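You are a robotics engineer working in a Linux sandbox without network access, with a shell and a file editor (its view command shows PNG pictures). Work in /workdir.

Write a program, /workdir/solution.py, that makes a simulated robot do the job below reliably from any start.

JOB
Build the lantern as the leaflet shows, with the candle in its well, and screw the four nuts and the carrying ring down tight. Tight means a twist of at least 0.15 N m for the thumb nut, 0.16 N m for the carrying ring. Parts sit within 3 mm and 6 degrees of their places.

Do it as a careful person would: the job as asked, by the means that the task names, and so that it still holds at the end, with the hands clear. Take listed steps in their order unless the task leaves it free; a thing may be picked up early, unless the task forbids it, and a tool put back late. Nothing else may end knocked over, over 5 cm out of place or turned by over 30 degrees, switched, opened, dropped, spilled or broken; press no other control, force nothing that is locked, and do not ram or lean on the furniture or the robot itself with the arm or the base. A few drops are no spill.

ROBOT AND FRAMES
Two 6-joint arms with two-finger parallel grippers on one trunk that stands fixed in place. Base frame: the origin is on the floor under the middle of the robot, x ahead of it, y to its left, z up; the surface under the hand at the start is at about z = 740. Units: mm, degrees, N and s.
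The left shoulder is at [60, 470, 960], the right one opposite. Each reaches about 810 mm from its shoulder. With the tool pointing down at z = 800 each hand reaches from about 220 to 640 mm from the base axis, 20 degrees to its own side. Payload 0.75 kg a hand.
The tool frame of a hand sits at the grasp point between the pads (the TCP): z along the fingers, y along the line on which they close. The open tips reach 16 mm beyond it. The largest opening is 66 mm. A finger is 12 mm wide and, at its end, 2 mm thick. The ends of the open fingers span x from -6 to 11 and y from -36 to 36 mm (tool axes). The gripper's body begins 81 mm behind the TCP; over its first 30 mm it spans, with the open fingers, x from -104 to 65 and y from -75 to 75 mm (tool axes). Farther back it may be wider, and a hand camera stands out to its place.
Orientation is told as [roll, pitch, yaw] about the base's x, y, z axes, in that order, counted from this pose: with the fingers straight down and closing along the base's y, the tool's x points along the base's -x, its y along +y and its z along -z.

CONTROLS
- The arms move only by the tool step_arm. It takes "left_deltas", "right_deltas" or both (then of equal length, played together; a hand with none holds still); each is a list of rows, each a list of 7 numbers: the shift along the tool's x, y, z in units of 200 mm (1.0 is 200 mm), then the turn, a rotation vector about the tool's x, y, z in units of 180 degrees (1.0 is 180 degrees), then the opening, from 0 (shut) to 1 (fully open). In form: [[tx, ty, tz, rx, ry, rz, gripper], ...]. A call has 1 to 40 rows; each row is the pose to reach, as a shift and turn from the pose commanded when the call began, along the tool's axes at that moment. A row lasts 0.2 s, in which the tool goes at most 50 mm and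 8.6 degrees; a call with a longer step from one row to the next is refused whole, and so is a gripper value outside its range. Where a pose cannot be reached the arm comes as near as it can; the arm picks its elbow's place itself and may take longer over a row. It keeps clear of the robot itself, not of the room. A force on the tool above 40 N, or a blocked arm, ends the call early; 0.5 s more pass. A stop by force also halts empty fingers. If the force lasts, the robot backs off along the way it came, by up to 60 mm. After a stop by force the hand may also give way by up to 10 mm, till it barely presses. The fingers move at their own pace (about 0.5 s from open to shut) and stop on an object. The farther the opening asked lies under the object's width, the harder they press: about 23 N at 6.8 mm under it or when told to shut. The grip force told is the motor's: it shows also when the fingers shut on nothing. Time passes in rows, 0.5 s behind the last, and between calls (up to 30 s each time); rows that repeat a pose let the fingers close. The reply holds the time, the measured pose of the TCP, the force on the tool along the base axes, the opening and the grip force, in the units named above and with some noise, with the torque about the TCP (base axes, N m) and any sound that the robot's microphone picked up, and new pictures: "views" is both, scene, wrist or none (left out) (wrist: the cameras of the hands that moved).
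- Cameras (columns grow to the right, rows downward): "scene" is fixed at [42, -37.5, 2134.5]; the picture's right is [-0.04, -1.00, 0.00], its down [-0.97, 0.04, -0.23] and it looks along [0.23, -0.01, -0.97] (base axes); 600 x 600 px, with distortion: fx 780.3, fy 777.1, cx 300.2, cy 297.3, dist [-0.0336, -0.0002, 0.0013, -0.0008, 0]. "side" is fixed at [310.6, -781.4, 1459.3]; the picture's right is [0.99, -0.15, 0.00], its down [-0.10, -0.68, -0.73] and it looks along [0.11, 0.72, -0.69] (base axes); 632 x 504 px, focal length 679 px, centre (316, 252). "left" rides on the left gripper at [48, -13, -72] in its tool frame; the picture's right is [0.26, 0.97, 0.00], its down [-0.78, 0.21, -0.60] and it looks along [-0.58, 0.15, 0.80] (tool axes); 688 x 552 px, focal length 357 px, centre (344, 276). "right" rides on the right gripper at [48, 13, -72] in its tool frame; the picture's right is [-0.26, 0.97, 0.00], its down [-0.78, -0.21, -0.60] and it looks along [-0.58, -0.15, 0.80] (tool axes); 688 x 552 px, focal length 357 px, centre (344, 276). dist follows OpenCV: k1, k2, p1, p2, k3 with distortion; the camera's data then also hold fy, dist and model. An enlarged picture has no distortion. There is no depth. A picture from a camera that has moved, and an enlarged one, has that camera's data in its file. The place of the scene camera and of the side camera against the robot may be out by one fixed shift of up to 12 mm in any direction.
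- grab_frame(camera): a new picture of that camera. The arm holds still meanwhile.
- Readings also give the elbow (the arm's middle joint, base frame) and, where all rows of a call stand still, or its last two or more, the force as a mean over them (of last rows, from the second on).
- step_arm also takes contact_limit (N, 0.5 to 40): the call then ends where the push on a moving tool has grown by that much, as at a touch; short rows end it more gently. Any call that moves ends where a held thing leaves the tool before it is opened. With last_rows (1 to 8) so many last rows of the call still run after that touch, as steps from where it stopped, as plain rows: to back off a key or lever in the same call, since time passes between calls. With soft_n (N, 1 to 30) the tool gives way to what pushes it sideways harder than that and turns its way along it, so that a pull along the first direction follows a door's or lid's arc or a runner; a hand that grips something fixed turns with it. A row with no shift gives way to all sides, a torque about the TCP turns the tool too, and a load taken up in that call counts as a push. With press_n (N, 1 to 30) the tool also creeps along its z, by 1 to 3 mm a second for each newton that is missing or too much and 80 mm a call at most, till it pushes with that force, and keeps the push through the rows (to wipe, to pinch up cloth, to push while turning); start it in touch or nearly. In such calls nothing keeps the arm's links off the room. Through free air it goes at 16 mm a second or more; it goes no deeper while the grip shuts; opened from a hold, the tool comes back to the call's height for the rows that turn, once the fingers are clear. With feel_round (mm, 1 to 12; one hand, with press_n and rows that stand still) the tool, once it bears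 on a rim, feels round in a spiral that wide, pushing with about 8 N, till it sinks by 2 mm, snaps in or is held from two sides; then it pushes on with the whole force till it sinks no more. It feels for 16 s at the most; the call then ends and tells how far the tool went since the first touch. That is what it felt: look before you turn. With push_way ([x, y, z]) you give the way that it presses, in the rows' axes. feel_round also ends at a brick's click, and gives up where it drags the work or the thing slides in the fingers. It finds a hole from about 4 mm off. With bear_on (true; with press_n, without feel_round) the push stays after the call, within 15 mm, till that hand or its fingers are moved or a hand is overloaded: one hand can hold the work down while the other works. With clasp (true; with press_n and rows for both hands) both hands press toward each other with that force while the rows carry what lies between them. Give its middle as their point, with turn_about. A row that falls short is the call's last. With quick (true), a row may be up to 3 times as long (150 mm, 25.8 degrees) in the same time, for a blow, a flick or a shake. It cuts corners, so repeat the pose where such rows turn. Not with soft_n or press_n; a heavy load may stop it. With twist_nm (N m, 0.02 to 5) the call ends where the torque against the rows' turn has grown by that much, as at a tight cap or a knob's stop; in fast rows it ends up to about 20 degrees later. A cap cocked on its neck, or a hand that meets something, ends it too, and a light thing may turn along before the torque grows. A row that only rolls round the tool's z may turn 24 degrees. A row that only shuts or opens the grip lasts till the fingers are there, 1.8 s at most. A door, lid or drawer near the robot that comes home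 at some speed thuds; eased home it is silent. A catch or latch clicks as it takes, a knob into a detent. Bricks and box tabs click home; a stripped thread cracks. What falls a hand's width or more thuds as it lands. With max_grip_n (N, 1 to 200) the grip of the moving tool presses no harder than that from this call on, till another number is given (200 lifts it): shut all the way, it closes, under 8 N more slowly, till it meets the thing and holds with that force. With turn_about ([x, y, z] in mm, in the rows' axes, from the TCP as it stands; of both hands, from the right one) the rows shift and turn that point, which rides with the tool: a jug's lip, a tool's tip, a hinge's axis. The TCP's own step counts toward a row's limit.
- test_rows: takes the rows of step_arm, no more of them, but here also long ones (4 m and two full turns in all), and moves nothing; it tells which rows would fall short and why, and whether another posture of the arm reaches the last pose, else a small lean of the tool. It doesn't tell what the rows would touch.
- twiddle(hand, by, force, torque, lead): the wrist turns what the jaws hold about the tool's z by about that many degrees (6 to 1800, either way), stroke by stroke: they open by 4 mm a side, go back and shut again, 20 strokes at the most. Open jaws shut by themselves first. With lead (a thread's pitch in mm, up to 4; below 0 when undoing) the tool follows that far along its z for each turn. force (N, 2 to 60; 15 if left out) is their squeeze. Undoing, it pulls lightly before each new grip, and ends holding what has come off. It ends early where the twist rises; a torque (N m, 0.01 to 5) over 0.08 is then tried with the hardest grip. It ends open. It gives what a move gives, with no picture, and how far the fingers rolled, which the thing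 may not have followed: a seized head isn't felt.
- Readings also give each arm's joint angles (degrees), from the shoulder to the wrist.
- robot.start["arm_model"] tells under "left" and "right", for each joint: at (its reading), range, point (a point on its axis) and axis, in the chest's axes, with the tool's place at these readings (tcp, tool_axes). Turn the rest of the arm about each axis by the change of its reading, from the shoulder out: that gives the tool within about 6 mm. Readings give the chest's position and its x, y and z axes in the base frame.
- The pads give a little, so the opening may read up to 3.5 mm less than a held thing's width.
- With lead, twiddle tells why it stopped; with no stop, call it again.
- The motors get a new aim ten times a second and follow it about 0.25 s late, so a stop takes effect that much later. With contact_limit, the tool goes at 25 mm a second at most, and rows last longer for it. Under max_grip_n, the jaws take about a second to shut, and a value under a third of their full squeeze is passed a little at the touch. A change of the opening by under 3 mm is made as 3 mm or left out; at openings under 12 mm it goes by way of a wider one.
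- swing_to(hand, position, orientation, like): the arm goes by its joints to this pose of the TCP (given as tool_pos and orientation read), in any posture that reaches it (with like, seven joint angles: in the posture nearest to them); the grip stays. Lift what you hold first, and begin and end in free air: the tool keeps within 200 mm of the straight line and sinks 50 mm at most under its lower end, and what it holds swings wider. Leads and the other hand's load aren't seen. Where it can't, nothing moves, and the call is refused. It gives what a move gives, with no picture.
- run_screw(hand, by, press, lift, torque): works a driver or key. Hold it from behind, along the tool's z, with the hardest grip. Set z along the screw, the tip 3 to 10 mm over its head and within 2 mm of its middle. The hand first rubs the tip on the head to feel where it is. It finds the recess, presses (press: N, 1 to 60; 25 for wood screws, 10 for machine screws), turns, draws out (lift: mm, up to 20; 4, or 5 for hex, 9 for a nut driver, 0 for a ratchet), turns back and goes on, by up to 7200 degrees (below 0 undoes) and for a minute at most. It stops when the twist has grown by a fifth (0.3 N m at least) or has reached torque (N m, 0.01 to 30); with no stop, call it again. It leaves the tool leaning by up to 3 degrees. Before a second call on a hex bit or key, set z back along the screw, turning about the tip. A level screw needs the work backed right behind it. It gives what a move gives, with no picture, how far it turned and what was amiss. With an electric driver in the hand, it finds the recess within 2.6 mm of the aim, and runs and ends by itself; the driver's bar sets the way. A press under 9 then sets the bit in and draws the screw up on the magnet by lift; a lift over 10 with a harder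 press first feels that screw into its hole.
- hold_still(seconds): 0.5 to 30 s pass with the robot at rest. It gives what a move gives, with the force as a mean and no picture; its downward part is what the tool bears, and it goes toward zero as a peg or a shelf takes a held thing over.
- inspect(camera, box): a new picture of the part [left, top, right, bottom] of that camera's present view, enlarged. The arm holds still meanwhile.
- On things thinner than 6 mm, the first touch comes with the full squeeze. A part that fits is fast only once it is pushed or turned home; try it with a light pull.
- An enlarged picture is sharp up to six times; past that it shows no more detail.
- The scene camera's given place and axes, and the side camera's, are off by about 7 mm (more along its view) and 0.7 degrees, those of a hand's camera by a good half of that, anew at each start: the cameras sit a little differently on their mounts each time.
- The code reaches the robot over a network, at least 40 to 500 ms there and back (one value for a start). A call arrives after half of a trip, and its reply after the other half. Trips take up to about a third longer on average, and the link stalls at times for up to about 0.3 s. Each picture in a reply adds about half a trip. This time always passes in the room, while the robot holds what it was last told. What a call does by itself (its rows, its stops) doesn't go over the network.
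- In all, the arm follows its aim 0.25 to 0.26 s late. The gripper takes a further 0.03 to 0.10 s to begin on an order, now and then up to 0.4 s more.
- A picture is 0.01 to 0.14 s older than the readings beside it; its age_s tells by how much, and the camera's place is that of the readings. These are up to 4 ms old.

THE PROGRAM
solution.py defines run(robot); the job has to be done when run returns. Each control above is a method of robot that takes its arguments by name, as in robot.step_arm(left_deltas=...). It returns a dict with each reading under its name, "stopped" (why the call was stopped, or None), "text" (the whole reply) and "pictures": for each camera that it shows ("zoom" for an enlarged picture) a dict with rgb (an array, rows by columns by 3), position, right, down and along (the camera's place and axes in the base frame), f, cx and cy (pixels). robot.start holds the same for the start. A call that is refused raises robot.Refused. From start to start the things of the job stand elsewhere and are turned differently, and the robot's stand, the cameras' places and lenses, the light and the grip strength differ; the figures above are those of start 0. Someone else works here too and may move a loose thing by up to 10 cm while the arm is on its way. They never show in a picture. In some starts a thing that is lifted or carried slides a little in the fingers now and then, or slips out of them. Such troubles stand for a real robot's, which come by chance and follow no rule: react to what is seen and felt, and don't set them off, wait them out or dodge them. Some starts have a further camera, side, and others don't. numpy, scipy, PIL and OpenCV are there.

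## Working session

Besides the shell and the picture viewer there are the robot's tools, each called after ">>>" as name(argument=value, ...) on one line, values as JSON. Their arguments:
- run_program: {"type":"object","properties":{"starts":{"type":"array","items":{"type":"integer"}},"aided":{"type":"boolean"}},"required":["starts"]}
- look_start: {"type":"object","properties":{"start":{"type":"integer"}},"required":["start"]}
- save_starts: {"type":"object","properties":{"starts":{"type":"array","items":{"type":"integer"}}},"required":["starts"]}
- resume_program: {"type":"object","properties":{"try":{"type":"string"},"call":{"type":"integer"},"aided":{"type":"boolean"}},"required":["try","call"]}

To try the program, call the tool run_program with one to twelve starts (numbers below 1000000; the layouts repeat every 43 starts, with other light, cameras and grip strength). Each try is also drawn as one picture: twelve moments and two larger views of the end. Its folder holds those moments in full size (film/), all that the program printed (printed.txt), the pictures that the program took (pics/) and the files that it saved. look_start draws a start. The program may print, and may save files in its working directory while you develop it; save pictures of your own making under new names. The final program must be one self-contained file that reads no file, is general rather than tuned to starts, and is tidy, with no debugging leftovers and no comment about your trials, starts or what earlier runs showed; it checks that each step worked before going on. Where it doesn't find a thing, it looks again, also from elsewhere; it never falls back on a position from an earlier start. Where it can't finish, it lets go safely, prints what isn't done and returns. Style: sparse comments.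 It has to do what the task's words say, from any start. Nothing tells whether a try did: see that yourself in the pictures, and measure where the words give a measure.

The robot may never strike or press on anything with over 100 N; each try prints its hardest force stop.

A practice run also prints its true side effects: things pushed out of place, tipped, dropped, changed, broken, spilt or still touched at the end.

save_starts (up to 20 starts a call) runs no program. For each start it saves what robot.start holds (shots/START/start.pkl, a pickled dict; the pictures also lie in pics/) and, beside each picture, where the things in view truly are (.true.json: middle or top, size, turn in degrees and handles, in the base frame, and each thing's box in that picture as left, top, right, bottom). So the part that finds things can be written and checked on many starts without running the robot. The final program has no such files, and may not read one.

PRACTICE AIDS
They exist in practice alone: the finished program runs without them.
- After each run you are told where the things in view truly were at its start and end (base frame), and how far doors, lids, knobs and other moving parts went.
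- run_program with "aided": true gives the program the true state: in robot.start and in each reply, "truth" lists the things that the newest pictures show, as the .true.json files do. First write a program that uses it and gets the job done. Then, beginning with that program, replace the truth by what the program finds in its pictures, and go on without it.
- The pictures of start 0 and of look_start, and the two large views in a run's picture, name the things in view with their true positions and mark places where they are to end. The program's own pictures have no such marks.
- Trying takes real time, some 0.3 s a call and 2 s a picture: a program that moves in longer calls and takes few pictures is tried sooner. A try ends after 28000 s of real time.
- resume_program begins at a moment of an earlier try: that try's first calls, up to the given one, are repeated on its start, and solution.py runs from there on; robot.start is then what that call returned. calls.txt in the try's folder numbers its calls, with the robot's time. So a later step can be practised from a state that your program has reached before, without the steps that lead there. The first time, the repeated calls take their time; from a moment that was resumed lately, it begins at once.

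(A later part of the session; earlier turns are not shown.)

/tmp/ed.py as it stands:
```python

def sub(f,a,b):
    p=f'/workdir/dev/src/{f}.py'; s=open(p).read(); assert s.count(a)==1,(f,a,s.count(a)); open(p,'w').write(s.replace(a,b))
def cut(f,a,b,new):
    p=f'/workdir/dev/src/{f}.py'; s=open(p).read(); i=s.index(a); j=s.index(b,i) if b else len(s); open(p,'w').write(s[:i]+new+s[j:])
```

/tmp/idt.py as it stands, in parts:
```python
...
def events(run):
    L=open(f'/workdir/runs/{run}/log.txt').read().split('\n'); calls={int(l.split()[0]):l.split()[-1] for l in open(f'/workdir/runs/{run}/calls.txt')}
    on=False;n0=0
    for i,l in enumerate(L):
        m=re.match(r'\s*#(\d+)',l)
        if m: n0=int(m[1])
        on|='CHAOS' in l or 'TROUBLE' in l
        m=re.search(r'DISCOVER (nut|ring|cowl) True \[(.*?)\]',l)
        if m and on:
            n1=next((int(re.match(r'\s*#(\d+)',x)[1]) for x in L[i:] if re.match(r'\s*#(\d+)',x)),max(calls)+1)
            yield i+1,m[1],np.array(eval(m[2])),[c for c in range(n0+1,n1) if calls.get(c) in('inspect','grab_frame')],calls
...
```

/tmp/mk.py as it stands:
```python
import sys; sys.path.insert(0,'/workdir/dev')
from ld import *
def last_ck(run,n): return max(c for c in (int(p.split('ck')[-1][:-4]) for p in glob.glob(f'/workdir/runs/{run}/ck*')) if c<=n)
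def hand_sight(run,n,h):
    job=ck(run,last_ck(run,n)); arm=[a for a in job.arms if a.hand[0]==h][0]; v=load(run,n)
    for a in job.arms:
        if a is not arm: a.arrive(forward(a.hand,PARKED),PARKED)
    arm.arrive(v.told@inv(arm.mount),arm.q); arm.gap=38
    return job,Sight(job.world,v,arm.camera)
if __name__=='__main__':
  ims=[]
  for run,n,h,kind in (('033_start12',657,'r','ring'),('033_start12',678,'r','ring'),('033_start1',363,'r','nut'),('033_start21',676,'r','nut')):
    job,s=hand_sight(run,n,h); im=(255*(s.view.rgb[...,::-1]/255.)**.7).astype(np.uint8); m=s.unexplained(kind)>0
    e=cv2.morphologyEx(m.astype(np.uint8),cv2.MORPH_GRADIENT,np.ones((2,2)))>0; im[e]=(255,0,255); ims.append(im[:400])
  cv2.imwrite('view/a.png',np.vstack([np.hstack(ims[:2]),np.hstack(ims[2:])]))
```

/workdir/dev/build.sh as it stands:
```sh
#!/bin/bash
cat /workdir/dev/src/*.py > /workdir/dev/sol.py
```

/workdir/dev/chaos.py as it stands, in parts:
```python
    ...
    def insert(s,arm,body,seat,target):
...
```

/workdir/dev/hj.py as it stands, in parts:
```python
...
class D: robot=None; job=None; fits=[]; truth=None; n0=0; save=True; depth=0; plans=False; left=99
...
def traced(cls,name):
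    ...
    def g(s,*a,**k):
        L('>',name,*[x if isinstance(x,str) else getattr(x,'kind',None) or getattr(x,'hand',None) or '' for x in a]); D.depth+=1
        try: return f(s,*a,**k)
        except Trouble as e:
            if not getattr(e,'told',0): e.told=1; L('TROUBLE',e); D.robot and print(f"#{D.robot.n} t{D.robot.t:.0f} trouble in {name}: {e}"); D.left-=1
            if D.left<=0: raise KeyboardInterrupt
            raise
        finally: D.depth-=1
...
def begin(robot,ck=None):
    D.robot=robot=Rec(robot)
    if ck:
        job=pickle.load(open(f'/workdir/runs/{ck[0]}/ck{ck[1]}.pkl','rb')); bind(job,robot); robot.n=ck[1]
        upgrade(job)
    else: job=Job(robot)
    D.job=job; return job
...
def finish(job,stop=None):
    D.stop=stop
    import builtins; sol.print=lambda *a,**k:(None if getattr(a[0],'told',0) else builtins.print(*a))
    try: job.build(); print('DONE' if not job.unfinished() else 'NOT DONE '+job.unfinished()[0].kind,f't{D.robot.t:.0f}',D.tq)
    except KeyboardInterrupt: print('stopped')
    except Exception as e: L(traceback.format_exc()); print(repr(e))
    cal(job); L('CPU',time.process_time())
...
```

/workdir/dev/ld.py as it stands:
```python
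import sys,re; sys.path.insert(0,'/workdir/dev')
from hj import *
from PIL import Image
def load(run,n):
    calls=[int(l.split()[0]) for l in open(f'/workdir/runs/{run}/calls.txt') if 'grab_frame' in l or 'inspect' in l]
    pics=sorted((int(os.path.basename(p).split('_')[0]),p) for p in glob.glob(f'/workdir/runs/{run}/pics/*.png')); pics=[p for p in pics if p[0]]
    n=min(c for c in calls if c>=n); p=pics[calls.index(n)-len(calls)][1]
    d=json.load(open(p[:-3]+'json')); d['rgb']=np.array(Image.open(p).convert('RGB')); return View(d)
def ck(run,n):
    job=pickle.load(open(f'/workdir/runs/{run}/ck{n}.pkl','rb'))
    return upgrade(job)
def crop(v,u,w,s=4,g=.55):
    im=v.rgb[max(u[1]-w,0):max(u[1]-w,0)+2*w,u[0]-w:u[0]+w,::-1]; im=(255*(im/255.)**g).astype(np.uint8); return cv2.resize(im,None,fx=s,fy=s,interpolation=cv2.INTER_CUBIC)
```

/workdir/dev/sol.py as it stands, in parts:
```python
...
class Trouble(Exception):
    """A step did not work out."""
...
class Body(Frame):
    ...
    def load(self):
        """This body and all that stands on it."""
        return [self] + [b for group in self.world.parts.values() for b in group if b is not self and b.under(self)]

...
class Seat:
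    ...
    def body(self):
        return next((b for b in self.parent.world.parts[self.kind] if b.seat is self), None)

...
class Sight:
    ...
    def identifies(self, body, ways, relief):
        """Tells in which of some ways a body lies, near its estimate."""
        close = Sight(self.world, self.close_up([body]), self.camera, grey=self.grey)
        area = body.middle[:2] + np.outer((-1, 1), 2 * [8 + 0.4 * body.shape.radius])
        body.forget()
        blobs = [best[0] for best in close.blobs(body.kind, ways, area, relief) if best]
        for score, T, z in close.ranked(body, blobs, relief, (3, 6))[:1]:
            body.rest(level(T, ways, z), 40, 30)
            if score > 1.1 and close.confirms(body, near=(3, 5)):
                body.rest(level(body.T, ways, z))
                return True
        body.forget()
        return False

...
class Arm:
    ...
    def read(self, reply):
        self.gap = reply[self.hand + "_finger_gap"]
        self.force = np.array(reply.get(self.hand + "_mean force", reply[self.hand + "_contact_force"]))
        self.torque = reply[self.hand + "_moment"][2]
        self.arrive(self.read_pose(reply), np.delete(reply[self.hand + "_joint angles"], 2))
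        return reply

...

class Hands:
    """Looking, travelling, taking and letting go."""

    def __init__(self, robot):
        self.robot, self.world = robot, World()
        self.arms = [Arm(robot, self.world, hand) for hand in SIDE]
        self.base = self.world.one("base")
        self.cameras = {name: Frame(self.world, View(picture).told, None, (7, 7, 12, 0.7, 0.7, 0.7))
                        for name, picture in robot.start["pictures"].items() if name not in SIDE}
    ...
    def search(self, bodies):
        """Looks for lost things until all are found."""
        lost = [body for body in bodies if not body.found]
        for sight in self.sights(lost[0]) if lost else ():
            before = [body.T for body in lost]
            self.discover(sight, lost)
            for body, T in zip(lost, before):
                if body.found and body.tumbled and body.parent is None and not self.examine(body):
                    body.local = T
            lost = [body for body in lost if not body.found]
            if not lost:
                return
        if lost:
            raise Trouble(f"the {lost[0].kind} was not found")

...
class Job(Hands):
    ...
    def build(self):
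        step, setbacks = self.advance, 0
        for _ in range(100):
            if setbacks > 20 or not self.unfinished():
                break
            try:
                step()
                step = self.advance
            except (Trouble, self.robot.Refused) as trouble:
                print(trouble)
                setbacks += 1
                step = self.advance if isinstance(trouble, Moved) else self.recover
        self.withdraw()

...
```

>>> run_program(starts=[9,16,20,24], aided=true)

```text
start 9: the program ran to its end; ended at 3701 s after 1229 calls; force stops 0; side effects: ln ring on the floor; picture: runs/034_start9/film.png
truly, at the start (base frame, mm): lantern base middle [379.0, 97.0, 819.0], turned 178.0 degrees; grooved corner post middle [460.0, -80.0, 810.0], turned -90.0 degrees; lantern pane middle [380.0, 250.0, 803.0], turned -90.0 degrees; grooved corner post middle [530.0, -80.0, 810.0], turned 0.0 degrees; lantern pane middle [430.0, 250.0, 803.0], turned -90.0 degrees; grooved corner post middle [460.0, -150.0, 810.0], turned 0.0 degrees; lantern pane middle [480.0, 250.0, 803.0], turned -90.0 degrees; grooved corner post middle [530.0, -150.0, 810.0], turned 90.0 degrees; lantern pane middle [530.0, 250.0, 803.0], turned -90.0 degrees; flameless pillar candle middle [269.0, 225.0, 778.0], turned 67.0 degrees; lantern roof middle [350.0, -294.0, 774.0], turned 36.0 degrees; copper cowl middle [269.0, 416.0, 748.0], turned -37.0 degrees; thumb nut middle [539.0, 134.0, 746.0], turned -101.0 degrees; thumb nut middle [493.0, 82.0, 746.0], turned 76.0 degrees; thumb nut middle [548.0, -229.0, 746.0], turned 142.0 degrees; thumb nut middle [303.0, -140.0, 746.0], turned 90.0 degrees
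truly, at the end (base frame, mm): lantern base middle [292.0, -15.0, 819.0], turned 177.0 degrees; grooved corner post middle [245.0, 37.0, 819.0], turned -93.0 degrees; lantern pane middle [380.0, 250.0, 803.0], turned -90.0 degrees; grooved corner post middle [240.0, -63.0, 819.0], turned -2.0 degrees; lantern pane middle [430.0, 250.0, 803.0], turned -90.0 degrees; grooved corner post middle [340.0, -67.0, 819.0], turned 87.0 degrees; lantern pane middle [480.0, 250.0, 803.0], turned -90.0 degrees; grooved corner post middle [344.0, 33.0, 819.0], turned 177.0 degrees; lantern pane middle [530.0, 250.0, 803.0], turned -90.0 degrees; flameless pillar candle middle [269.0, 225.0, 778.0], turned 67.0 degrees; lantern roof middle [293.0, -14.0, 913.0], turned 87.0 degrees; copper cowl middle [293.0, -13.0, 931.0], turned 179.0 degrees; thumb nut middle [244.0, 37.0, 899.0], turned -50.0 degrees; thumb nut middle [344.0, 33.0, 899.0], turned 110.0 degrees; thumb nut middle [340.0, -67.0, 899.0], turned 156.0 degrees; thumb nut middle [240.0, -63.0, 899.0], turned 123.0 degrees
drop cowl [272. 409. 989.]
#239 t433 trouble in install: the cowl is not in the fingers
drop nut [ 292. -145.  846.]
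#279 t505 trouble in install: the nut is not in the fingers
drop nut [327. -35. 901.]
#326 t588 trouble in install: the nut is not in the fingers
drop nut [378.  51. 968.]
#373 t670 trouble in install: the nut is not in the fingers
#387 t698 trouble in install: the nut has moved
drop nut [314.  34. 911.]
#398 t714 trouble in install: the nut is not in the fingers
#433 t781 trouble in install: the nut is not where it was
#478 t871 trouble in install: the ring has moved
drop ring [ 238. -124.  986.]
#488 t889 trouble in install: the ring is not in the fingers
#592 t1252 trouble in ferry: the ring cannot be brought to its place
#705 t1676 trouble in search: the ring was not found
#802 t2045 trouble in ferry: the ring cannot be brought to its place
#900 t2409 trouble in ferry: the ring cannot be brought to its place
#988 t2771 trouble in ferry: the ring cannot be brought to its place
#1095 t3189 trouble in ferry: the ring cannot be brought to its place
#1229 t3700 trouble in search: the ring was not found
stopped

start 16: the program ran to its end; ended at 5289 s after 1516 calls; force stops 0; side effects: none; picture: runs/034_start16/film.png
truly, at the start (base frame, mm): lantern base middle [392.0, 17.0, 819.0], turned -117.0 degrees; grooved corner post middle [460.0, -130.0, 810.0], turned -90.0 degrees; lantern pane middle [380.0, 200.0, 803.0], turned -90.0 degrees; grooved corner post middle [530.0, -130.0, 810.0], turned 0.0 degrees; lantern pane middle [430.0, 200.0, 803.0], turned -90.0 degrees; grooved corner post middle [460.0, -200.0, 810.0], turned 0.0 degrees; lantern pane middle [480.0, 200.0, 803.0], turned -90.0 degrees; grooved corner post middle [530.0, -200.0, 810.0], turned 90.0 degrees; lantern pane middle [530.0, 200.0, 803.0], turned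 -90.0 degrees; flameless pillar candle middle [540.0, 354.0, 778.0], turned -58.0 degrees; lantern roof middle [413.0, -299.0, 774.0], turned 91.0 degrees; copper cowl middle [445.0, 318.0, 748.0], turned 180.0 degrees; thumb nut middle [537.0, 22.0, 746.0], turned 91.0 degrees; thumb nut middle [652.0, -288.0, 746.0], turned 131.0 degrees; thumb nut middle [224.0, -67.0, 746.0], turned -170.0 degrees; thumb nut middle [361.0, -185.0, 746.0], turned -20.0 degrees
truly, at the end (base frame, mm): lantern base middle [288.0, -16.0, 819.0], turned -91.0 degrees; grooved corner post middle [240.0, 35.0, 819.0], turned -92.0 degrees; lantern pane middle [380.0, 200.0, 803.0], turned -90.0 degrees; grooved corner post middle [337.0, -67.0, 819.0], turned 89.0 degrees; lantern pane middle [430.0, 200.0, 803.0], turned -90.0 degrees; grooved corner post middle [237.0, -65.0, 819.0], turned -1.0 degrees; lantern pane middle [480.0, 200.0, 803.0], turned -90.0 degrees; grooved corner post middle [340.0, 33.0, 819.0], turned 179.0 degrees; lantern pane middle [530.0, 200.0, 803.0], turned -90.0 degrees; flameless pillar candle middle [540.0, 354.0, 778.0], turned -58.0 degrees; lantern roof middle [288.0, -15.0, 913.0], turned 88.0 degrees; copper cowl middle [287.0, -15.0, 931.0], turned 133.0 degrees; thumb nut middle [340.0, 33.0, 899.0], turned 67.0 degrees; thumb nut middle [240.0, 35.0, 899.0], turned -157.0 degrees; thumb nut middle [237.0, -65.0, 899.0], turned 172.0 degrees; thumb nut middle [337.0, -67.0, 899.0], turned -8.0 degrees
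#59 t83 trouble in ferry: the nut is not where it was
drop cowl [446. 314. 923.]
#246 t434 trouble in install: the cowl is not in the fingers
drop nut [ 268. -198.  854.]
#288 t509 trouble in install: the nut is not in the fingers
drop nut [334. -44. 908.]
#336 t589 trouble in install: the nut is not in the fingers
drop nut [487. -95. 984.]
#380 t670 trouble in install: the nut is not in the fingers
drop nut [315.  28. 917.]
#425 t755 trouble in install: the nut is not in the fingers
drop ring [ 285. -285.  963.]
#468 t838 trouble in install: the ring is not in the fingers
#589 t1371 trouble in search: the ring was not found
#712 t1881 trouble in search: the ring was not found
#804 t2262 trouble in ferry: the ring cannot be brought to its place
#914 t2738 trouble in search: the ring was not found
#1043 t3276 trouble in search: the ring was not found
#1173 t3851 trouble in search: the ring was not found
#1296 t4358 trouble in search: the ring was not found
#1422 t4881 trouble in search: the ring was not found
#1516 t5288 trouble in ferry: the ring cannot be brought to its place
stopped

start 20: the program ran to its end; ended at 1049 s after 615 calls; force stops 2, the hardest at 47 N; side effects: none; picture: runs/034_start20/film.png
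truly, at the start (base frame, mm): lantern base middle [489.0, -31.0, 819.0], turned -157.0 degrees; grooved corner post middle [460.0, -180.0, 810.0], turned -90.0 degrees; lantern pane middle [380.0, 150.0, 803.0], turned -90.0 degrees; grooved corner post middle [530.0, -180.0, 810.0], turned 0.0 degrees; lantern pane middle [430.0, 150.0, 803.0], turned -90.0 degrees; grooved corner post middle [460.0, -250.0, 810.0], turned 0.0 degrees; lantern pane middle [480.0, 150.0, 803.0], turned -90.0 degrees; grooved corner post middle [530.0, -250.0, 810.0], turned 90.0 degrees; lantern pane middle [530.0, 150.0, 803.0], turned -90.0 degrees; flameless pillar candle middle [327.0, 325.0, 778.0], turned -26.0 degrees; lantern roof middle [367.0, -374.0, 774.0], turned -85.0 degrees; copper cowl middle [333.0, -47.0, 748.0], turned -1.0 degrees; thumb nut middle [609.0, -274.0, 746.0], turned 168.0 degrees; thumb nut middle [389.0, -177.0, 746.0], turned 20.0 degrees; thumb nut middle [231.0, -20.0, 746.0], turned -2.0 degrees; thumb nut middle [533.0, -400.0, 746.0], turned 104.0 degrees
truly, at the end (base frame, mm): lantern base middle [299.0, -51.0, 819.0], turned 172.0 degrees; grooved corner post middle [256.0, 5.0, 819.0], turned -97.0 degrees; lantern pane middle [380.0, 150.0, 803.0], turned -90.0 degrees; grooved corner post middle [243.0, -94.0, 819.0], turned -7.0 degrees; lantern pane middle [430.0, 150.0, 803.0], turned -90.0 degrees; grooved corner post middle [342.0, -108.0, 819.0], turned 83.0 degrees; lantern pane middle [480.0, 150.0, 803.0], turned -90.0 degrees; grooved corner post middle [356.0, -8.0, 819.0], turned 173.0 degrees; lantern pane middle [530.0, 150.0, 803.0], turned -90.0 degrees; flameless pillar candle middle [327.0, 325.0, 778.0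], turned -26.0 degrees; lantern roof middle [300.0, -51.0, 913.0], turned -7.0 degrees; copper cowl middle [299.0, -52.0, 931.0], turned 21.0 degrees; thumb nut middle [256.0, 5.0, 899.0], turned 156.0 degrees; thumb nut middle [243.0, -94.0, 899.0], turned 37.0 degrees; thumb nut middle [342.0, -107.0, 899.0], turned -59.0 degrees; thumb nut middle [356.0, -8.0, 899.0], turned 122.0 degrees
#229 t381 trouble in install: the roof is not in the fingers
drop cowl [ 299. -184.  848.]
#272 t446 trouble in install: the cowl is not in the fingers
drop nut [ 349. -225.  891.]
#313 t505 trouble in install: the nut is not in the fingers
drop nut [248. -24. 910.]
#359 t580 trouble in install: the nut is not in the fingers
#396 t644 trouble in install: the nut is not where it was
#398 t647 trouble in install: the nut has moved
drop nut [ 472. -139.  983.]
#408 t663 trouble in install: the nut is not in the fingers
drop nut [331.  -0. 908.]
#431 t705 trouble in install: the nut is not in the fingers
#515 t853 trouble in ferry: the ring was not grasped
drop ring [ 309. -179.  996.]
#547 t906 trouble in install: the ring is not in the fingers
#566 t951 trouble in ferry: the ring cannot be brought to its place
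#578 t990 trouble in ferry: the ring has moved
The lantern is built.
DONE t1048 []

start 24: the program ran to its end; ended at 4578 s after 1476 calls; force stops 0; side effects: none; picture: runs/034_start24/film.png
truly, at the start (base frame, mm): lantern base middle [487.0, -15.0, 819.0], turned -4.0 degrees; grooved corner post middle [460.0, -180.0, 810.0], turned -90.0 degrees; lantern pane middle [380.0, 150.0, 803.0], turned -90.0 degrees; grooved corner post middle [530.0, -180.0, 810.0], turned 0.0 degrees; lantern pane middle [430.0, 150.0, 803.0], turned -90.0 degrees; grooved corner post middle [460.0, -250.0, 810.0], turned 0.0 degrees; lantern pane middle [480.0, 150.0, 803.0], turned -90.0 degrees; grooved corner post middle [530.0, -250.0, 810.0], turned 90.0 degrees; lantern pane middle [530.0, 150.0, 803.0], turned -90.0 degrees; flameless pillar candle middle [501.0, 305.0, 778.0], turned 107.0 degrees; lantern roof middle [427.0, -356.0, 774.0], turned -170.0 degrees; copper cowl middle [326.0, -22.0, 748.0], turned 14.0 degrees; thumb nut middle [337.0, 49.0, 746.0], turned 65.0 degrees; thumb nut middle [264.0, -376.0, 746.0], turned -87.0 degrees; thumb nut middle [262.0, -134.0, 746.0], turned -8.0 degrees; thumb nut middle [561.0, -322.0, 746.0], turned -11.0 degrees
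truly, at the end (base frame, mm): lantern base middle [281.0, -10.0, 819.0], turned -4.0 degrees; grooved corner post middle [234.0, 43.0, 819.0], turned -94.0 degrees; lantern pane middle [380.0, 150.0, 803.0], turned -90.0 degrees; grooved corner post middle [227.0, -56.0, 819.0], turned -4.0 degrees; lantern pane middle [430.0, 150.0, 803.0], turned -90.0 degrees; grooved corner post middle [327.0, -63.0, 819.0], turned 85.0 degrees; lantern pane middle [480.0, 150.0, 803.0], turned -90.0 degrees; grooved corner post middle [334.0, 37.0, 819.0], turned 177.0 degrees; lantern pane middle [530.0, 150.0, 803.0], turned -90.0 degrees; flameless pillar candle middle [501.0, 305.0, 778.0], turned 107.0 degrees; lantern roof middle [281.0, -10.0, 913.0], turned -94.0 degrees; copper cowl middle [280.0, -11.0, 931.0], turned 27.0 degrees; thumb nut middle [234.0, 43.0, 899.0], turned 3.0 degrees; thumb nut middle [228.0, -56.0, 899.0], turned -42.0 degrees; thumb nut middle [334.0, 37.0, 899.0], turned 19.0 degrees; thumb nut middle [327.0, -63.0, 899.0], turned 21.0 degrees
drop cowl [ 318. -207.  884.]
#257 t484 trouble in install: the cowl is not in the fingers
drop nut [ 266. -376.  891.]
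#299 t556 trouble in install: the nut is not in the fingers
drop nut [331.   9. 906.]
#344 t637 trouble in install: the nut is not in the fingers
drop nut [264. -82. 989.]
#368 t691 trouble in install: the nut is not in the fingers
drop nut [304. -58. 911.]
#414 t786 trouble in install: the nut is not in the fingers
#494 t945 trouble in ferry: the ring has moved
drop ring [ 298. -185.  951.]
#519 t988 trouble in install: the ring is not in the fingers
#603 t1280 trouble in install: the ring is not where it was
#628 t1340 trouble in ferry: the ring cannot be brought to its place
#754 t1815 trouble in search: the ring was not found
#880 t2293 trouble in search: the ring was not found
#996 t2743 trouble in search: the ring was not found
#1132 t3300 trouble in search: the ring was not found
#1268 t3832 trouble in search: the ring was not found
#1405 t4333 trouble in search: the ring was not found
#1476 t4577 trouble in ferry: the ring cannot be brought to its place
stopped
```

```bash
cd /workdir; for s in 16 24 9 20; do echo "== $s"; awk '/CHAOS drop ring/{f=1} f' runs/034_start$s/log.txt | grep -E "CHAOS|IDENT|TROUBLE|DISCOVER ring True|examine" | head -22 | cut -c1-140; done; python3 - <<'E'
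import cv2,numpy as np,glob
ims=[]
for s in(16,24):
    f=sorted(glob.glob(f'/workdir/runs/034_start{s}/pics/*scene.png'))[-1]; im=cv2.imread(f); ims.append(cv2.resize(im[150:450,130:470],None,fx=2,fy=2,interpolation=cv2.INTER_CUBIC))
cv2.imwrite('/workdir/view/a.png',(255*(np.hstack(ims)/255.)**.7).astype(np.uint8))
E
```

```text
== 16
  CHAOS drop ring [ 285. -285.  963.] lean 70.81316675043495
  TROUBLE the ring is not in the fingers
    IDENTIFY ring False [754.0, -442.0, 748.0] lean 104 v478 
    IDENTIFY ring False [435.0, -429.0, 762.0] lean 0 v479 
    IDENTIFY ring False [395.0, -432.0, 762.0] lean 0 v480 
    IDENTIFY ring False [785.0, -378.0, 762.0] lean 0 v484 
    IDENTIFY ring False [680.0, 506.0, 748.0] lean 104 v485 
    IDENTIFY ring False [800.0, -132.0, 762.0] lean 0 v486 
    IDENTIFY ring False [362.0, -64.0, 779.0] lean 0 v490 
    IDENTIFY ring False [400.0, -435.0, 748.0] lean 104 v493 
    IDENTIFY ring False [406.0, -433.0, 748.0] lean 104 v493 
    IDENTIFY ring False [795.0, -292.0, 748.0] lean 104 v493 
    IDENTIFY ring False [797.0, -287.0, 748.0] lean 104 v495 
    IDENTIFY ring False [355.0, -61.0, 762.0] lean 0 v500 
    IDENTIFY ring False [362.0, -57.0, 762.0] lean 0 v500 
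    IDENTIFY ring False [367.0, -61.0, 762.0] lean 0 v500 
    IDENTIFY ring False [353.0, -72.0, 785.0] lean 0 v500 
    IDENTIFY ring False [238.0, 62.0, 762.0] lean 0 v503 
    IDENTIFY ring False [231.0, 62.0, 762.0] lean 0 v503 
    IDENTIFY ring False [398.0, -438.0, 748.0] lean 104 v503 ring:0.40/67! 
    IDENTIFY ring False [765.0, -302.0, 748.0] lean 104 v503 
    IDENTIFY ring False [407.0, -432.0, 748.0] lean 104 v503 
== 24
  CHAOS drop ring [ 298. -185.  951.] lean 71.70922918852067
  TROUBLE the ring is not in the fingers
    IDENTIFY ring False [228.0, 72.0, 762.0] lean 0 v529 
    IDENTIFY ring False [239.0, 73.0, 762.0] lean 0 v530 
    IDENTIFY ring False [226.0, 71.0, 762.0] lean 0 v531 
    IDENTIFY ring False [331.0, 69.0, 762.0] lean 0 v532 
    IDENTIFY ring False [176.0, 374.0, 762.0] lean 0 v533 
    IDENTIFY ring False [656.0, 429.0, 748.0] lean 104 v537 
    IDENTIFY ring False [428.0, -492.0, 762.0] lean 0 v538 
    IDENTIFY ring False [623.0, -164.0, 762.0] lean 0 v539 
    IDENTIFY ring False [348.0, -23.0, 776.0] lean 0 v543 
    IDENTIFY ring False [346.0, -59.0, 785.0] lean 0 v543 
    IDENTIFY ring False [346.0, -55.0, 785.0] lean 0 v543 
    IDENTIFY ring True [172.0, -55.0, 762.0] lean 0 v548 ring:0.76/58 
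    DISCOVER ring True [172.0, -55.0, 762.0] ring:0.76/58
    > examine ring
      IDENTIFY ring False [172.0, -55.0, 762.0] lean 0 v551 
      IDENTIFY ring False [189.0, -73.0, 762.0] lean 0 v553 
      IDENTIFY ring False [172.0, -55.0, 762.0] lean 0 v556 
      IDENTIFY ring False [172.0, -55.0, 762.0] lean 0 v558 
    IDENTIFY ring False [200.0, -67.0, 786.0] lean 0 v561 
    IDENTIFY ring False [348.0, -77.0, 786.0] lean 0 v563 
== 9
  CHAOS drop ring [ 238. -124.  986.] lean 67.04663651296796
  TROUBLE the ring is not in the fingers
    IDENTIFY ring False [220.0, -91.0, 762.0] lean 0 v498 
    IDENTIFY ring False [261.0, -380.0, 762.0] lean 0 v499 
    IDENTIFY ring False [199.0, -383.0, 762.0] lean 0 v500 
    IDENTIFY ring False [539.0, -383.0, 762.0] lean 0 v501 
    IDENTIFY ring False [364.0, -70.0, 762.0] lean 0 v508 
    IDENTIFY ring False [358.0, -66.0, 785.0] lean 0 v508 
    IDENTIFY ring False [209.0, 15.0, 762.0] lean 0 v516 
    IDENTIFY ring False [545.0, 319.0, 868.0] lean 104 v516 
    IDENTIFY ring False [358.0, -77.0, 785.0] lean 0 v518 
    IDENTIFY ring False [350.0, -61.0, 762.0] lean 0 v518 
    IDENTIFY ring True [360.0, -78.0, 762.0] lean 0 v518 ring:0.70/89 
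    DISCOVER ring True [360.0, -78.0, 762.0] ring:0.70/89
    > examine ring
      IDENTIFY ring False [353.0, -77.0, 762.0] lean 0 v520 
      IDENTIFY ring False [367.0, -76.0, 762.0] lean 0 v522 
      IDENTIFY ring False [360.0, -78.0, 762.0] lean 0 v525 
      IDENTIFY ring False [360.0, -78.0, 762.0] lean 0 v527 
    IDENTIFY ring False [237.0, 65.0, 762.0] lean 0 v529 
    IDENTIFY ring False [238.0, 65.0, 762.0] lean 0 v529 
    IDENTIFY ring False [273.0, 207.0, 762.0] lean 0 v529 
== 20
  CHAOS drop ring [ 309. -179.  996.] lean 84.21068409918159
  TROUBLE the ring is not in the fingers
    IDENTIFY ring False [378.0, -14.0, 785.0] lean 0 v557 
    IDENTIFY ring False [374.0, -29.0, 762.0] lean 0 v558 
    IDENTIFY ring True [374.0, -28.0, 785.0] lean 0 v559 ring:0.71/86 
    DISCOVER ring True [374.0, -28.0, 785.0] ring:0.71/86
    > examine ring
      IDENTIFY ring False [376.0, -16.0, 785.0] lean 0 v561 
      IDENTIFY ring False [379.0, -18.0, 785.0] lean 0 v563 
      IDENTIFY ring True [373.0, -48.0, 762.0] lean 0 v566 ring:0.72/92 
    TROUBLE the ring cannot be brought to its place
    IDENTIFY ring False [374.0, -25.0, 762.0] lean 0 v571 
    IDENTIFY ring False [377.0, -15.0, 785.0] lean 0 v572 ring:0.57/97! 
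    IDENTIFY ring False [372.0, -42.0, 785.0] lean 0 v573 
    IDENTIFY ring True [226.0, -304.0, 748.0] lean 104 v574 ring:0.90/128 
    DISCOVER ring True [226.0, -304.0, 748.0] ring:0.90/128
    > examine ring
      IDENTIFY ring True [227.0, -303.0, 748.0] lean 104 v576 ring:0.87/117 
    TROUBLE the ring has moved
```

View /workdir/view/a.png

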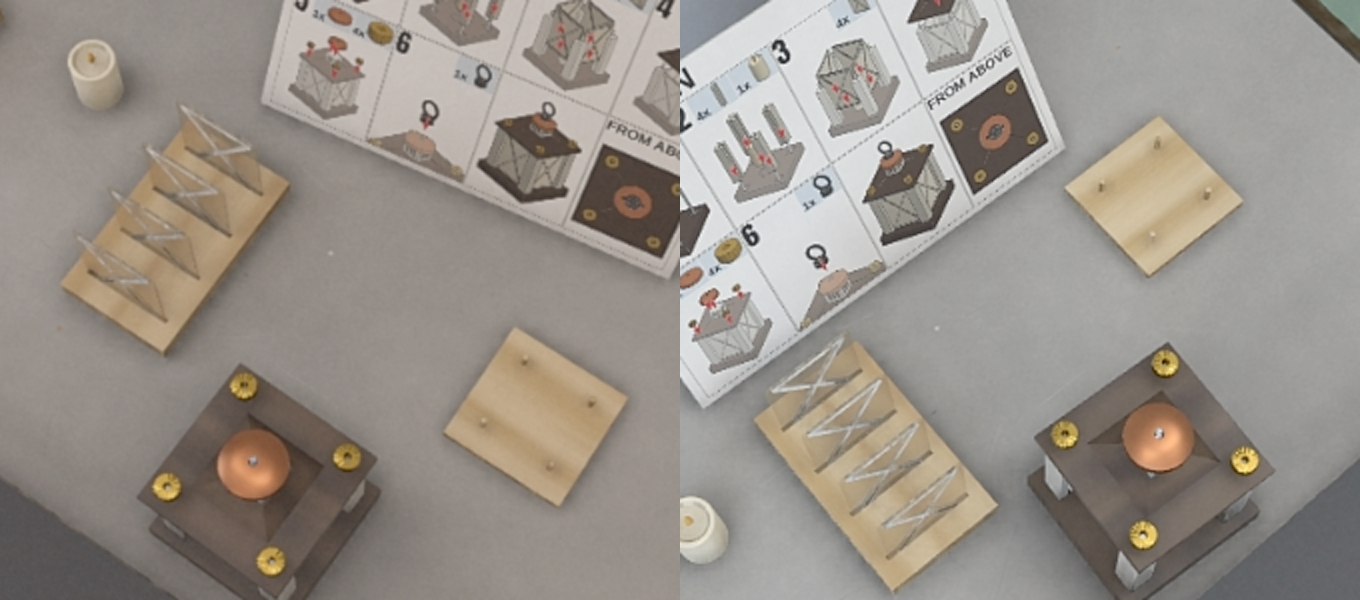

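```bash
cd /workdir; python3 - <<'E'
import sys; sys.path.insert(0,'/tmp')
from mk import *
ims=[]
for s,n in((16,470),(24,522)):
    run=f'034_start{s}'
    c=[int(l.split()[0]) for l in open(f'/workdir/runs/{run}/calls.txt') if 'grab_frame' in l and int(l.split()[0])>=n][0]
    v=load(run,c); print(c,v.rgb.shape); ims.append(cv2.resize(v.rgb[...,::-1],(800,800),interpolation=cv2.INTER_CUBIC))
cv2.imwrite('/workdir/view/a.png',(255*(np.hstack(ims)/255.)**.7).astype(np.uint8))
E
for s in 16 24; do awk '/CHAOS drop ring/{f=1} f' runs/034_start$s/log.txt | head -24 | grep -v "stops so far" | cut -c1-220; done
```

```text
473 (600, 600, 3)
524 (600, 600, 3)
  CHAOS drop ring [ 285. -285.  963.] lean 70.81316675043495
#466 [1114] R  2r [0.0, 0.0, 0.0, 0.0, 0.0, 0.0, 32.0] -> t833.0 [297.4, -279.5, 973.0] [25.2, 1.3, 154.7] F[-1.87, -1.9, -0.44] M[-0.04, 0.1, -0.01] gap 32.0 g0.2
      ! heard: thud
#467 [1115] R  2r [0.0, 0.0, 0.0, 0.0, 0.0, 0.0, 0.0] -> t834.3 [297.6, -279.3, 973.0] [25.1, 1.4, 154.6] F[-1.75, -2.06, -0.31] M[0.02, 0.01, 0.01] gap 0.0 g24.8
#468 [1117] R  14r [-145.9, -219.0, -100.0, 29.8, 68.6, 4.2, 0.0] -> t837.8 [268.4, 2.5, 971.2] [-1.1, 69.1, 166.0] F[0.4, 0.6, 1.3] M[-0.03, 0.02, -0.07] gap 0.0 g25.7
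  TROUBLE the ring is not in the fingers
> recover
  > free_hands
#469 [1119] R  1r [0.8, 0.2, -0.1, -0.1, 0.1, 0.0, 0.0] -> t838.7 [268.4, 2.6, 971.0] [-1.1, 69.1, 166.1] F[0.3, 0.3, 0.5] M[-0.04, 0.01, -0.11] gap 0.0 g25.6
#470 [1120] R  2r [0.0, 0.0, 0.0, 0.0, 0.0, 0.0, 12.0] -> t840.0 [268.6, 2.6, 970.8] [-1.1, 69.1, 166.1] F[-0.27, -0.96, 0.8] M[-0.03, -0.06, -0.05] gap 11.9 g0.1
#471 [1121] R  5r [59.8, 1.0, -22.9, 0.1, 0.4, 1.4, 12.0] -> t841.7 [268.7, 1.1, 1019.3] [0.5, 69.7, 167.6] F[0.2, -0.2, -2.1] M[0.04, 0.07, 0.05] gap 11.9 g0.0
#472 [1122] R  32r [100.5, 672.2, -24.7, 93.4, -18.2, -151.9, 12.0] -> t848.9 [127.8, -660.3, 1111.1] [-6.2, -6.2, -20.1] F[-0.3, -0.8, 0.5] M[-0.08, 0.02, -0.01] gap 11.9 g0.0
> install ring
  > search 
    DISCOVER ring False [221.0, -93.0, 762.0]
    IDENTIFY ring False [754.0, -442.0, 748.0] lean 104 v478 
    IDENTIFY ring False [435.0, -429.0, 762.0] lean 0 v479 
    IDENTIFY ring False [395.0, -432.0, 762.0] lean 0 v480 
    DISCOVER ring False [395.0, -432.0, 762.0]
    DISCOVER ring False [214.0, -18.0, 787.0]
    IDENTIFY ring False [785.0, -378.0, 762.0] lean 0 v484 
    IDENTIFY ring False [680.0, 506.0, 748.0] lean 104 v485 
    IDENTIFY ring False [800.0, -132.0, 762.0] lean 0 v486 
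    DISCOVER ring False [800.0, -132.0, 762.0]
  CHAOS drop ring [ 298. -185.  951.] lean 71.70922918852067
#517 [1293] R  2r [0.0, 0.0, 0.0, 0.0, 0.0, 0.0, 32.0] -> t983.2 [296.1, -183.1, 960.5] [-12.1, -5.9, -32.8] F[-1.9, -2.17, -0.52] M[-0.01, 0.01, 0.02] gap 32.3 g0.1
      ! heard: thud
#518 [1294] R  2r [0.0, 0.0, 0.0, 0.0, 0.0, 0.0, 0.0] -> t984.6 [296.2, -182.9, 960.7] [-12.1, -5.9, -32.8] F[-1.42, -2.01, -0.47] M[0.01, -0.01, 0.0] gap 0.0 g22.9
      ! heard: thud
#519 [1295] R  13r [91.6, 131.4, -38.9, -8.2, 70.8, -8.2, 0.0] -> t988.1 [293.7, -16.0, 964.2] [-3.2, 65.2, -33.7] F[-0.3, 0.4, 1.7] M[-0.02, 0.02, 0.08] gap 0.0 g23.9
  TROUBLE the ring is not in the fingers
> recover
  > free_hands
#520 [1299] R  1r [0.6, 0.4, -0.4, -0.0, -0.0, -0.1, 0.0] -> t989.1 [293.7, -16.0, 964.0] [-3.3, 65.2, -33.8] F[0.2, 0.3, 1.0] M[-0.08, 0.01, 0.08] gap 0.0 g23.8
#521 [1300] R  2r [0.0, 0.0, 0.0, 0.0, 0.0, 0.0, 12.0] -> t990.3 [294.2, -15.2, 962.9] [-3.1, 65.1, -33.9] F[0.76, 1.05, 0.71] M[0.04, 0.05, 0.06] gap 12.1 g0.0
#522 [1301] R  5r [57.0, -1.3, -24.7, -0.5, -0.2, -1.2, 12.0] -> t992.2 [294.4, -15.2, 1008.4] [-5.0, 65.0, -35.7] F[0.3, -0.1, -1.8] M[-0.03, -0.06, -0.08] gap 12.1 g0.1
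#523 [1302] R  26r [3.3, -638.4, -210.0, 12.1, -72.3, -6.3, 12.0] -> t998.3 [128.0, -662.6, 1114.8] [-5.7, -6.4, -19.7] F[-0.1, -2.2, 1.6] M[0.08, 0.01, 0.02] gap 12.1 g0.1
> install ring
  > search 
    IDENTIFY ring False [228.0, 72.0, 762.0] lean 0 v529 
    IDENTIFY ring False [239.0, 73.0, 762.0] lean 0 v530 
    DISCOVER ring False [228.0, 71.0, 762.0]
    IDENTIFY ring False [226.0, 71.0, 762.0] lean 0 v531 
    IDENTIFY ring False [331.0, 69.0, 762.0] lean 0 v532 
    IDENTIFY ring False [176.0, 374.0, 762.0] lean 0 v533 
    DISCOVER ring False [176.0, 374.0, 762.0]
    DISCOVER ring False [361.0, 29.0, 762.0]
    IDENTIFY ring False [656.0, 429.0, 748.0] lean 104 v537 
```

View /workdir/view/a.png

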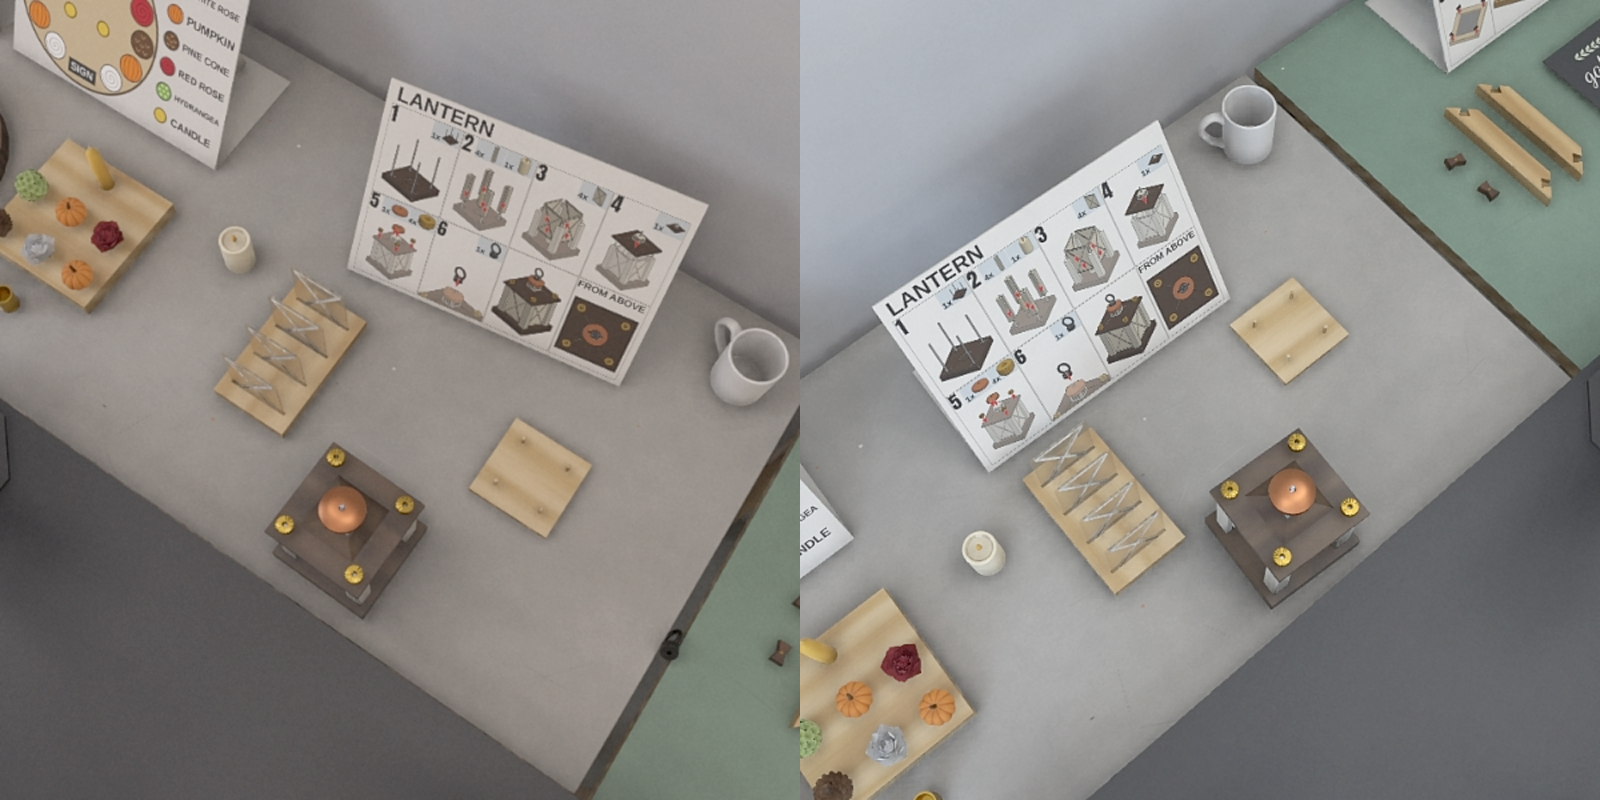

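```bash
cd /workdir; sed -i 's/DISCOVER (nut|ring|cowl) True/DISCOVER (nut|ring|cowl) True/' /tmp/idt.py; timeout 550 python3 /tmp/idt.py 034_start20 034_start9 034_start24 2>&1 | cut -c1-170
```

```text
0 start20 325 cowl [ 300. -181.  748.] zoom True {0: 1.79, 180: 1.74} [ 300. -181.  748.] cowl:0.97/60 0.3s
1 start20 380 nut [ 350. -225.  746.] zoom True {0: 1.63, 180: 1.44, 90: 1.31} [ 349. -225.  746.] nut:0.80/55 3.2s
2 start20 435 nut [248. -24. 893.] zoom False {90: 0.94, 180: 0.85, 0: 0.76} [245. -22. 896.] 3.3s
3 start20 471 nut [ 611. -408.  746.] hand True {0: 1.61, 180: 1.4, 90: 1.34} [ 611. -408.  746.] nut:0.80/56 3.5s
4 start20 505 nut [ 524. -292.  746.] zoom True {180: 1.67, 0: 1.55, 90: 1.3} [ 524. -292.  746.] nut:0.97/76 3.2s
5 start20 533 nut [333.   0. 893.] zoom True {0: 1.5, 90: 1.12, 180: 0.7} [335.  -0. 893.] nut:1.00/42 2.9s
6 start20 689 ring [374. -28. 785.] zoom True {0: 1.11, 104: 0.57} [370. -19. 762.] ring:0.81/32 2.2s
7 start20 713 ring [ 226. -304.  748.] zoom True {104: 1.7, 0: 1.09} [ 226. -304.  748.] ring:0.89/128 6.8s
8 start9 284 cowl [270. 409. 748.] zoom True {180: 1.84, 0: 1.83} [269. 406. 748.] cowl:1.00/52 0.3s
9 start9 337 nut [ 291. -146.  746.] zoom True {0: 1.67, 180: 1.39, 90: 1.34} [ 291. -146.  746.] nut:0.87/55 3.2s
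10 start9 393 nut [329. -36. 894.] zoom True {0: 1.33, 90: 1.15, 180: 1.02} [329. -36. 894.] nut:0.73/44 3.5s
11 start9 452 nut [546. 142. 746.] zoom True {0: 1.71, 180: 1.44, 90: 1.44} [546. 142. 746.] nut:0.86/56 3.3s
12 start9 486 nut [314.  34. 894.] zoom True {0: 1.43, 90: 1.13} [314.  33. 894.] nut:0.80/56 3.1s
13 start9 522 nut [576. 122. 746.] hand True {180: 1.78, 0: 1.47, 90: 1.37} [576. 122. 746.] nut:0.93/75 3.3s
14 start9 650 ring [360. -78. 762.] hand False {0: 0.83, 104: 0.72} [367. -64. 762.] 1.0s
15 start9 803 ring [662. 553. 748.] hand False {104: 1.1, 0: 0.86} [657. 563. 748.] ring:0.46/61! 2.3s
16 start9 823 ring [358. -75. 785.] hand True {0: 1.15} [359. -65. 785.] ring:0.68/117 0.4s
17 start9 1028 ring [360. -39. 776.] hand False {0: 1.04, 104: 0.49} [359. -52. 762.] 0.8s
18 start9 1133 ring [358. -75. 782.] hand True {0: 1.14, 104: 0.69} [358. -74. 782.] ring:0.65/93 1.7s
19 start9 1236 ring [ 358. -382.  762.] hand True {0: 1.13, 104: 0.67} [ 357. -381.  762.] ring:0.61/119 3.2s
20 start9 1268 ring [355. -12. 785.] hand True {0: 1.13} [355. -12. 785.] ring:0.84/51 0.4s
21 start9 1291 ring [ 230. -374.  762.] zoom True {0: 1.11, 104: 0.55} [ 228. -374.  762.] ring:0.65/98 8.9s
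22 start9 1501 ring [359. -62. 785.] hand False {0: 0.93} [360. -45. 762.] 0.5s
23 start9 1714 ring [358. -71. 785.] hand True {0: 1.17} [358. -72. 785.] ring:0.71/116 0.4s
24 start9 1765 ring [350. -62. 762.] hand False {0: 0.82, 104: 0.45} [364. -63. 762.] 0.5s
25 start9 1902 ring [360. -18. 762.] hand False {0: 0.95} [361.  -9. 762.] 0.4s
26 start9 1949 ring [359. -56. 785.] hand False {0: 0.65, 104: 0.52} [366. -44. 762.] 1.0s
27 start9 1963 ring [ 230. -374.  762.] zoom True {0: 1.14, 104: 0.54} [ 230. -374.  762.] ring:0.67/98 9.0s
28 start9 2016 ring [350. -63. 762.] hand False {0: 1.02, 104: 0.61} [358. -60. 762.] 0.6s
29 start9 2076 ring [ 719. -377.  762.] hand True {0: 1.23, 104: 0.87} [ 718. -377.  762.] ring:0.61/79 2.7s
30 start9 2188 ring [357. -56. 785.] hand False {0: 1.1} [360. -44. 762.] 0.9s
31 start24 305 cowl [ 315. -209.  748.] zoom True {0: 1.86, 180: 1.84} [ 315. -209.  748.] cowl:1.00/63 0.3s
32 start24 361 nut [ 265. -375.  746.] zoom True {0: 1.76, 90: 1.43, 180: 1.43} [ 265. -375.  746.] nut:0.89/57 3.5s
33 start24 415 nut [332.   8. 893.] zoom True {0: 1.41, 180: 1.18, 90: 1.15} [331.   8. 893.] nut:0.83/46 4.0s
34 start24 445 nut [ 292. -155.  750.] zoom False {90: 1.53, 0: 1.24, 180: 1.19} [ 293. -156.  750.] nut:0.57/65! 3.4s
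35 start24 501 nut [303. -58. 894.] zoom True {0: 1.42, 180: 1.21, 90: 1.12} [302. -58. 894.] nut:0.84/56 3.8s
36 start24 673 ring [172. -55. 762.] hand False {0: 0.91, 104: 0.53} [179. -56. 762.] 1.5s
37 start24 823 ring [347. -41. 785.] hand True {0: 1.22, 104: 0.45} [347. -41. 785.] ring:0.84/56 0.9s
38 start24 990 ring [176. -38. 762.] hand True {0: 1.16, 104: 0.64} [176. -38. 762.] ring:0.63/75 1.9s
39 start24 1049 ring [352. -47. 762.] hand True {0: 1.15} [353. -46. 762.] ring:0.62/88 0.7s
40 start24 1263 ring [182. -47. 762.] hand True {0: 1.11, 104: 0.62} [182. -49. 762.] ring:0.68/87 1.9s
41 start24 1320 ring [354. -27. 762.] hand True {0: 1.14, 104: 0.54} [353. -49. 762.] ring:0.63/83 1.1s
42 start24 1572 ring [353. -47. 762.] hand True {0: 1.29, 104: 0.5} [353. -47. 762.] ring:0.75/102 0.7s
43 start24 1766 ring [352. -67. 762.] hand False {0: 0.96} [353. -51. 762.] 0.5s
44 start24 1799 ring [182. -54. 762.] hand True {0: 1.13, 104: 0.65} [182. -54. 762.] ring:0.67/82 1.5s
45 start24 1853 ring [352. -46. 762.] hand True {0: 1.14} [353. -47. 785.] ring:0.62/117 0.6s
46 start24 1967 ring [358.  43. 785.] hand False {0: 1.04, 104: 0.71} [351.  31. 762.] 1.5s
47 start24 2071 ring [357.  32. 762.] hand True {0: 1.12} [358.  31. 762.] ring:0.76/70 0.5s
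48 start24 2131 ring [354. -25. 762.] hand False {0: 1.1, 104: 0.57} [353. -37. 776.] 0.9s
49 start24 2320 ring [352. -53. 762.] hand False {0: 1.0, 104: 0.42} [351. -63. 785.] 0.7s
50 start24 2351 ring [182. -44. 762.] hand True {0: 1.18, 104: 0.61} [182. -58. 762.] ring:0.77/61 2.2s
51 start24 2404 ring [352. -49. 762.] hand True {0: 1.17} [353. -46. 762.] ring:0.64/102 0.8s
52 start24 2596 ring [353. -55. 762.] hand False {0: 0.97} [353. -55. 762.] 0.5s
```

```bash
cd /workdir; python3 - <<'E'
exec(open('/tmp/ed.py').read())
sub('45_find','if score > 1.1 and close','if score > (1.32 if body.kind == "ring" else 1.1) and close')
sub('70_hands','''class Hands:''','''class Lost(Trouble):
    """A part is not to be found."""


class Hands:''')
sub('70_hands','raise Trouble(f"the {lost[0].kind} was not found")','raise Lost(f"the {lost[0].kind} was not found")')
sub('80_job','setbacks += 1','setbacks += 7 if isinstance(trouble, Lost) else 1')
E
bash dev/build.sh; cp -r dev/src dev/src_v8
python3 - <<'E'
s=open('/workdir/dev/hj.py').read()
s=s.replace("D.left-=1\n","D.left-=5 if isinstance(e,Lost) else 1\n")
open('/workdir/dev/hj.py','w').write(s)
E
cat > solution.py <<'E'
import sys; sys.path.insert(0,'/workdir/dev')
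from hj import *
def run(robot):
    D.left=9
    finish(begin(robot))
E
python3 dev/dry.py 28 | cut -c1-200
```

```text
28: B380,-126,0 c7 f-candle pane:r9/31 z84+20 pane:l9/31 z84+20 f-pane pane:r9/31 z84+20 f-pane pane:r10/31 z84+20 cowl:l7/39 w270/0.5 w270/0.8 nut:r8/39 w230/0.7 nut:r8/39 w360/0.8 w230/0.8 8s
```

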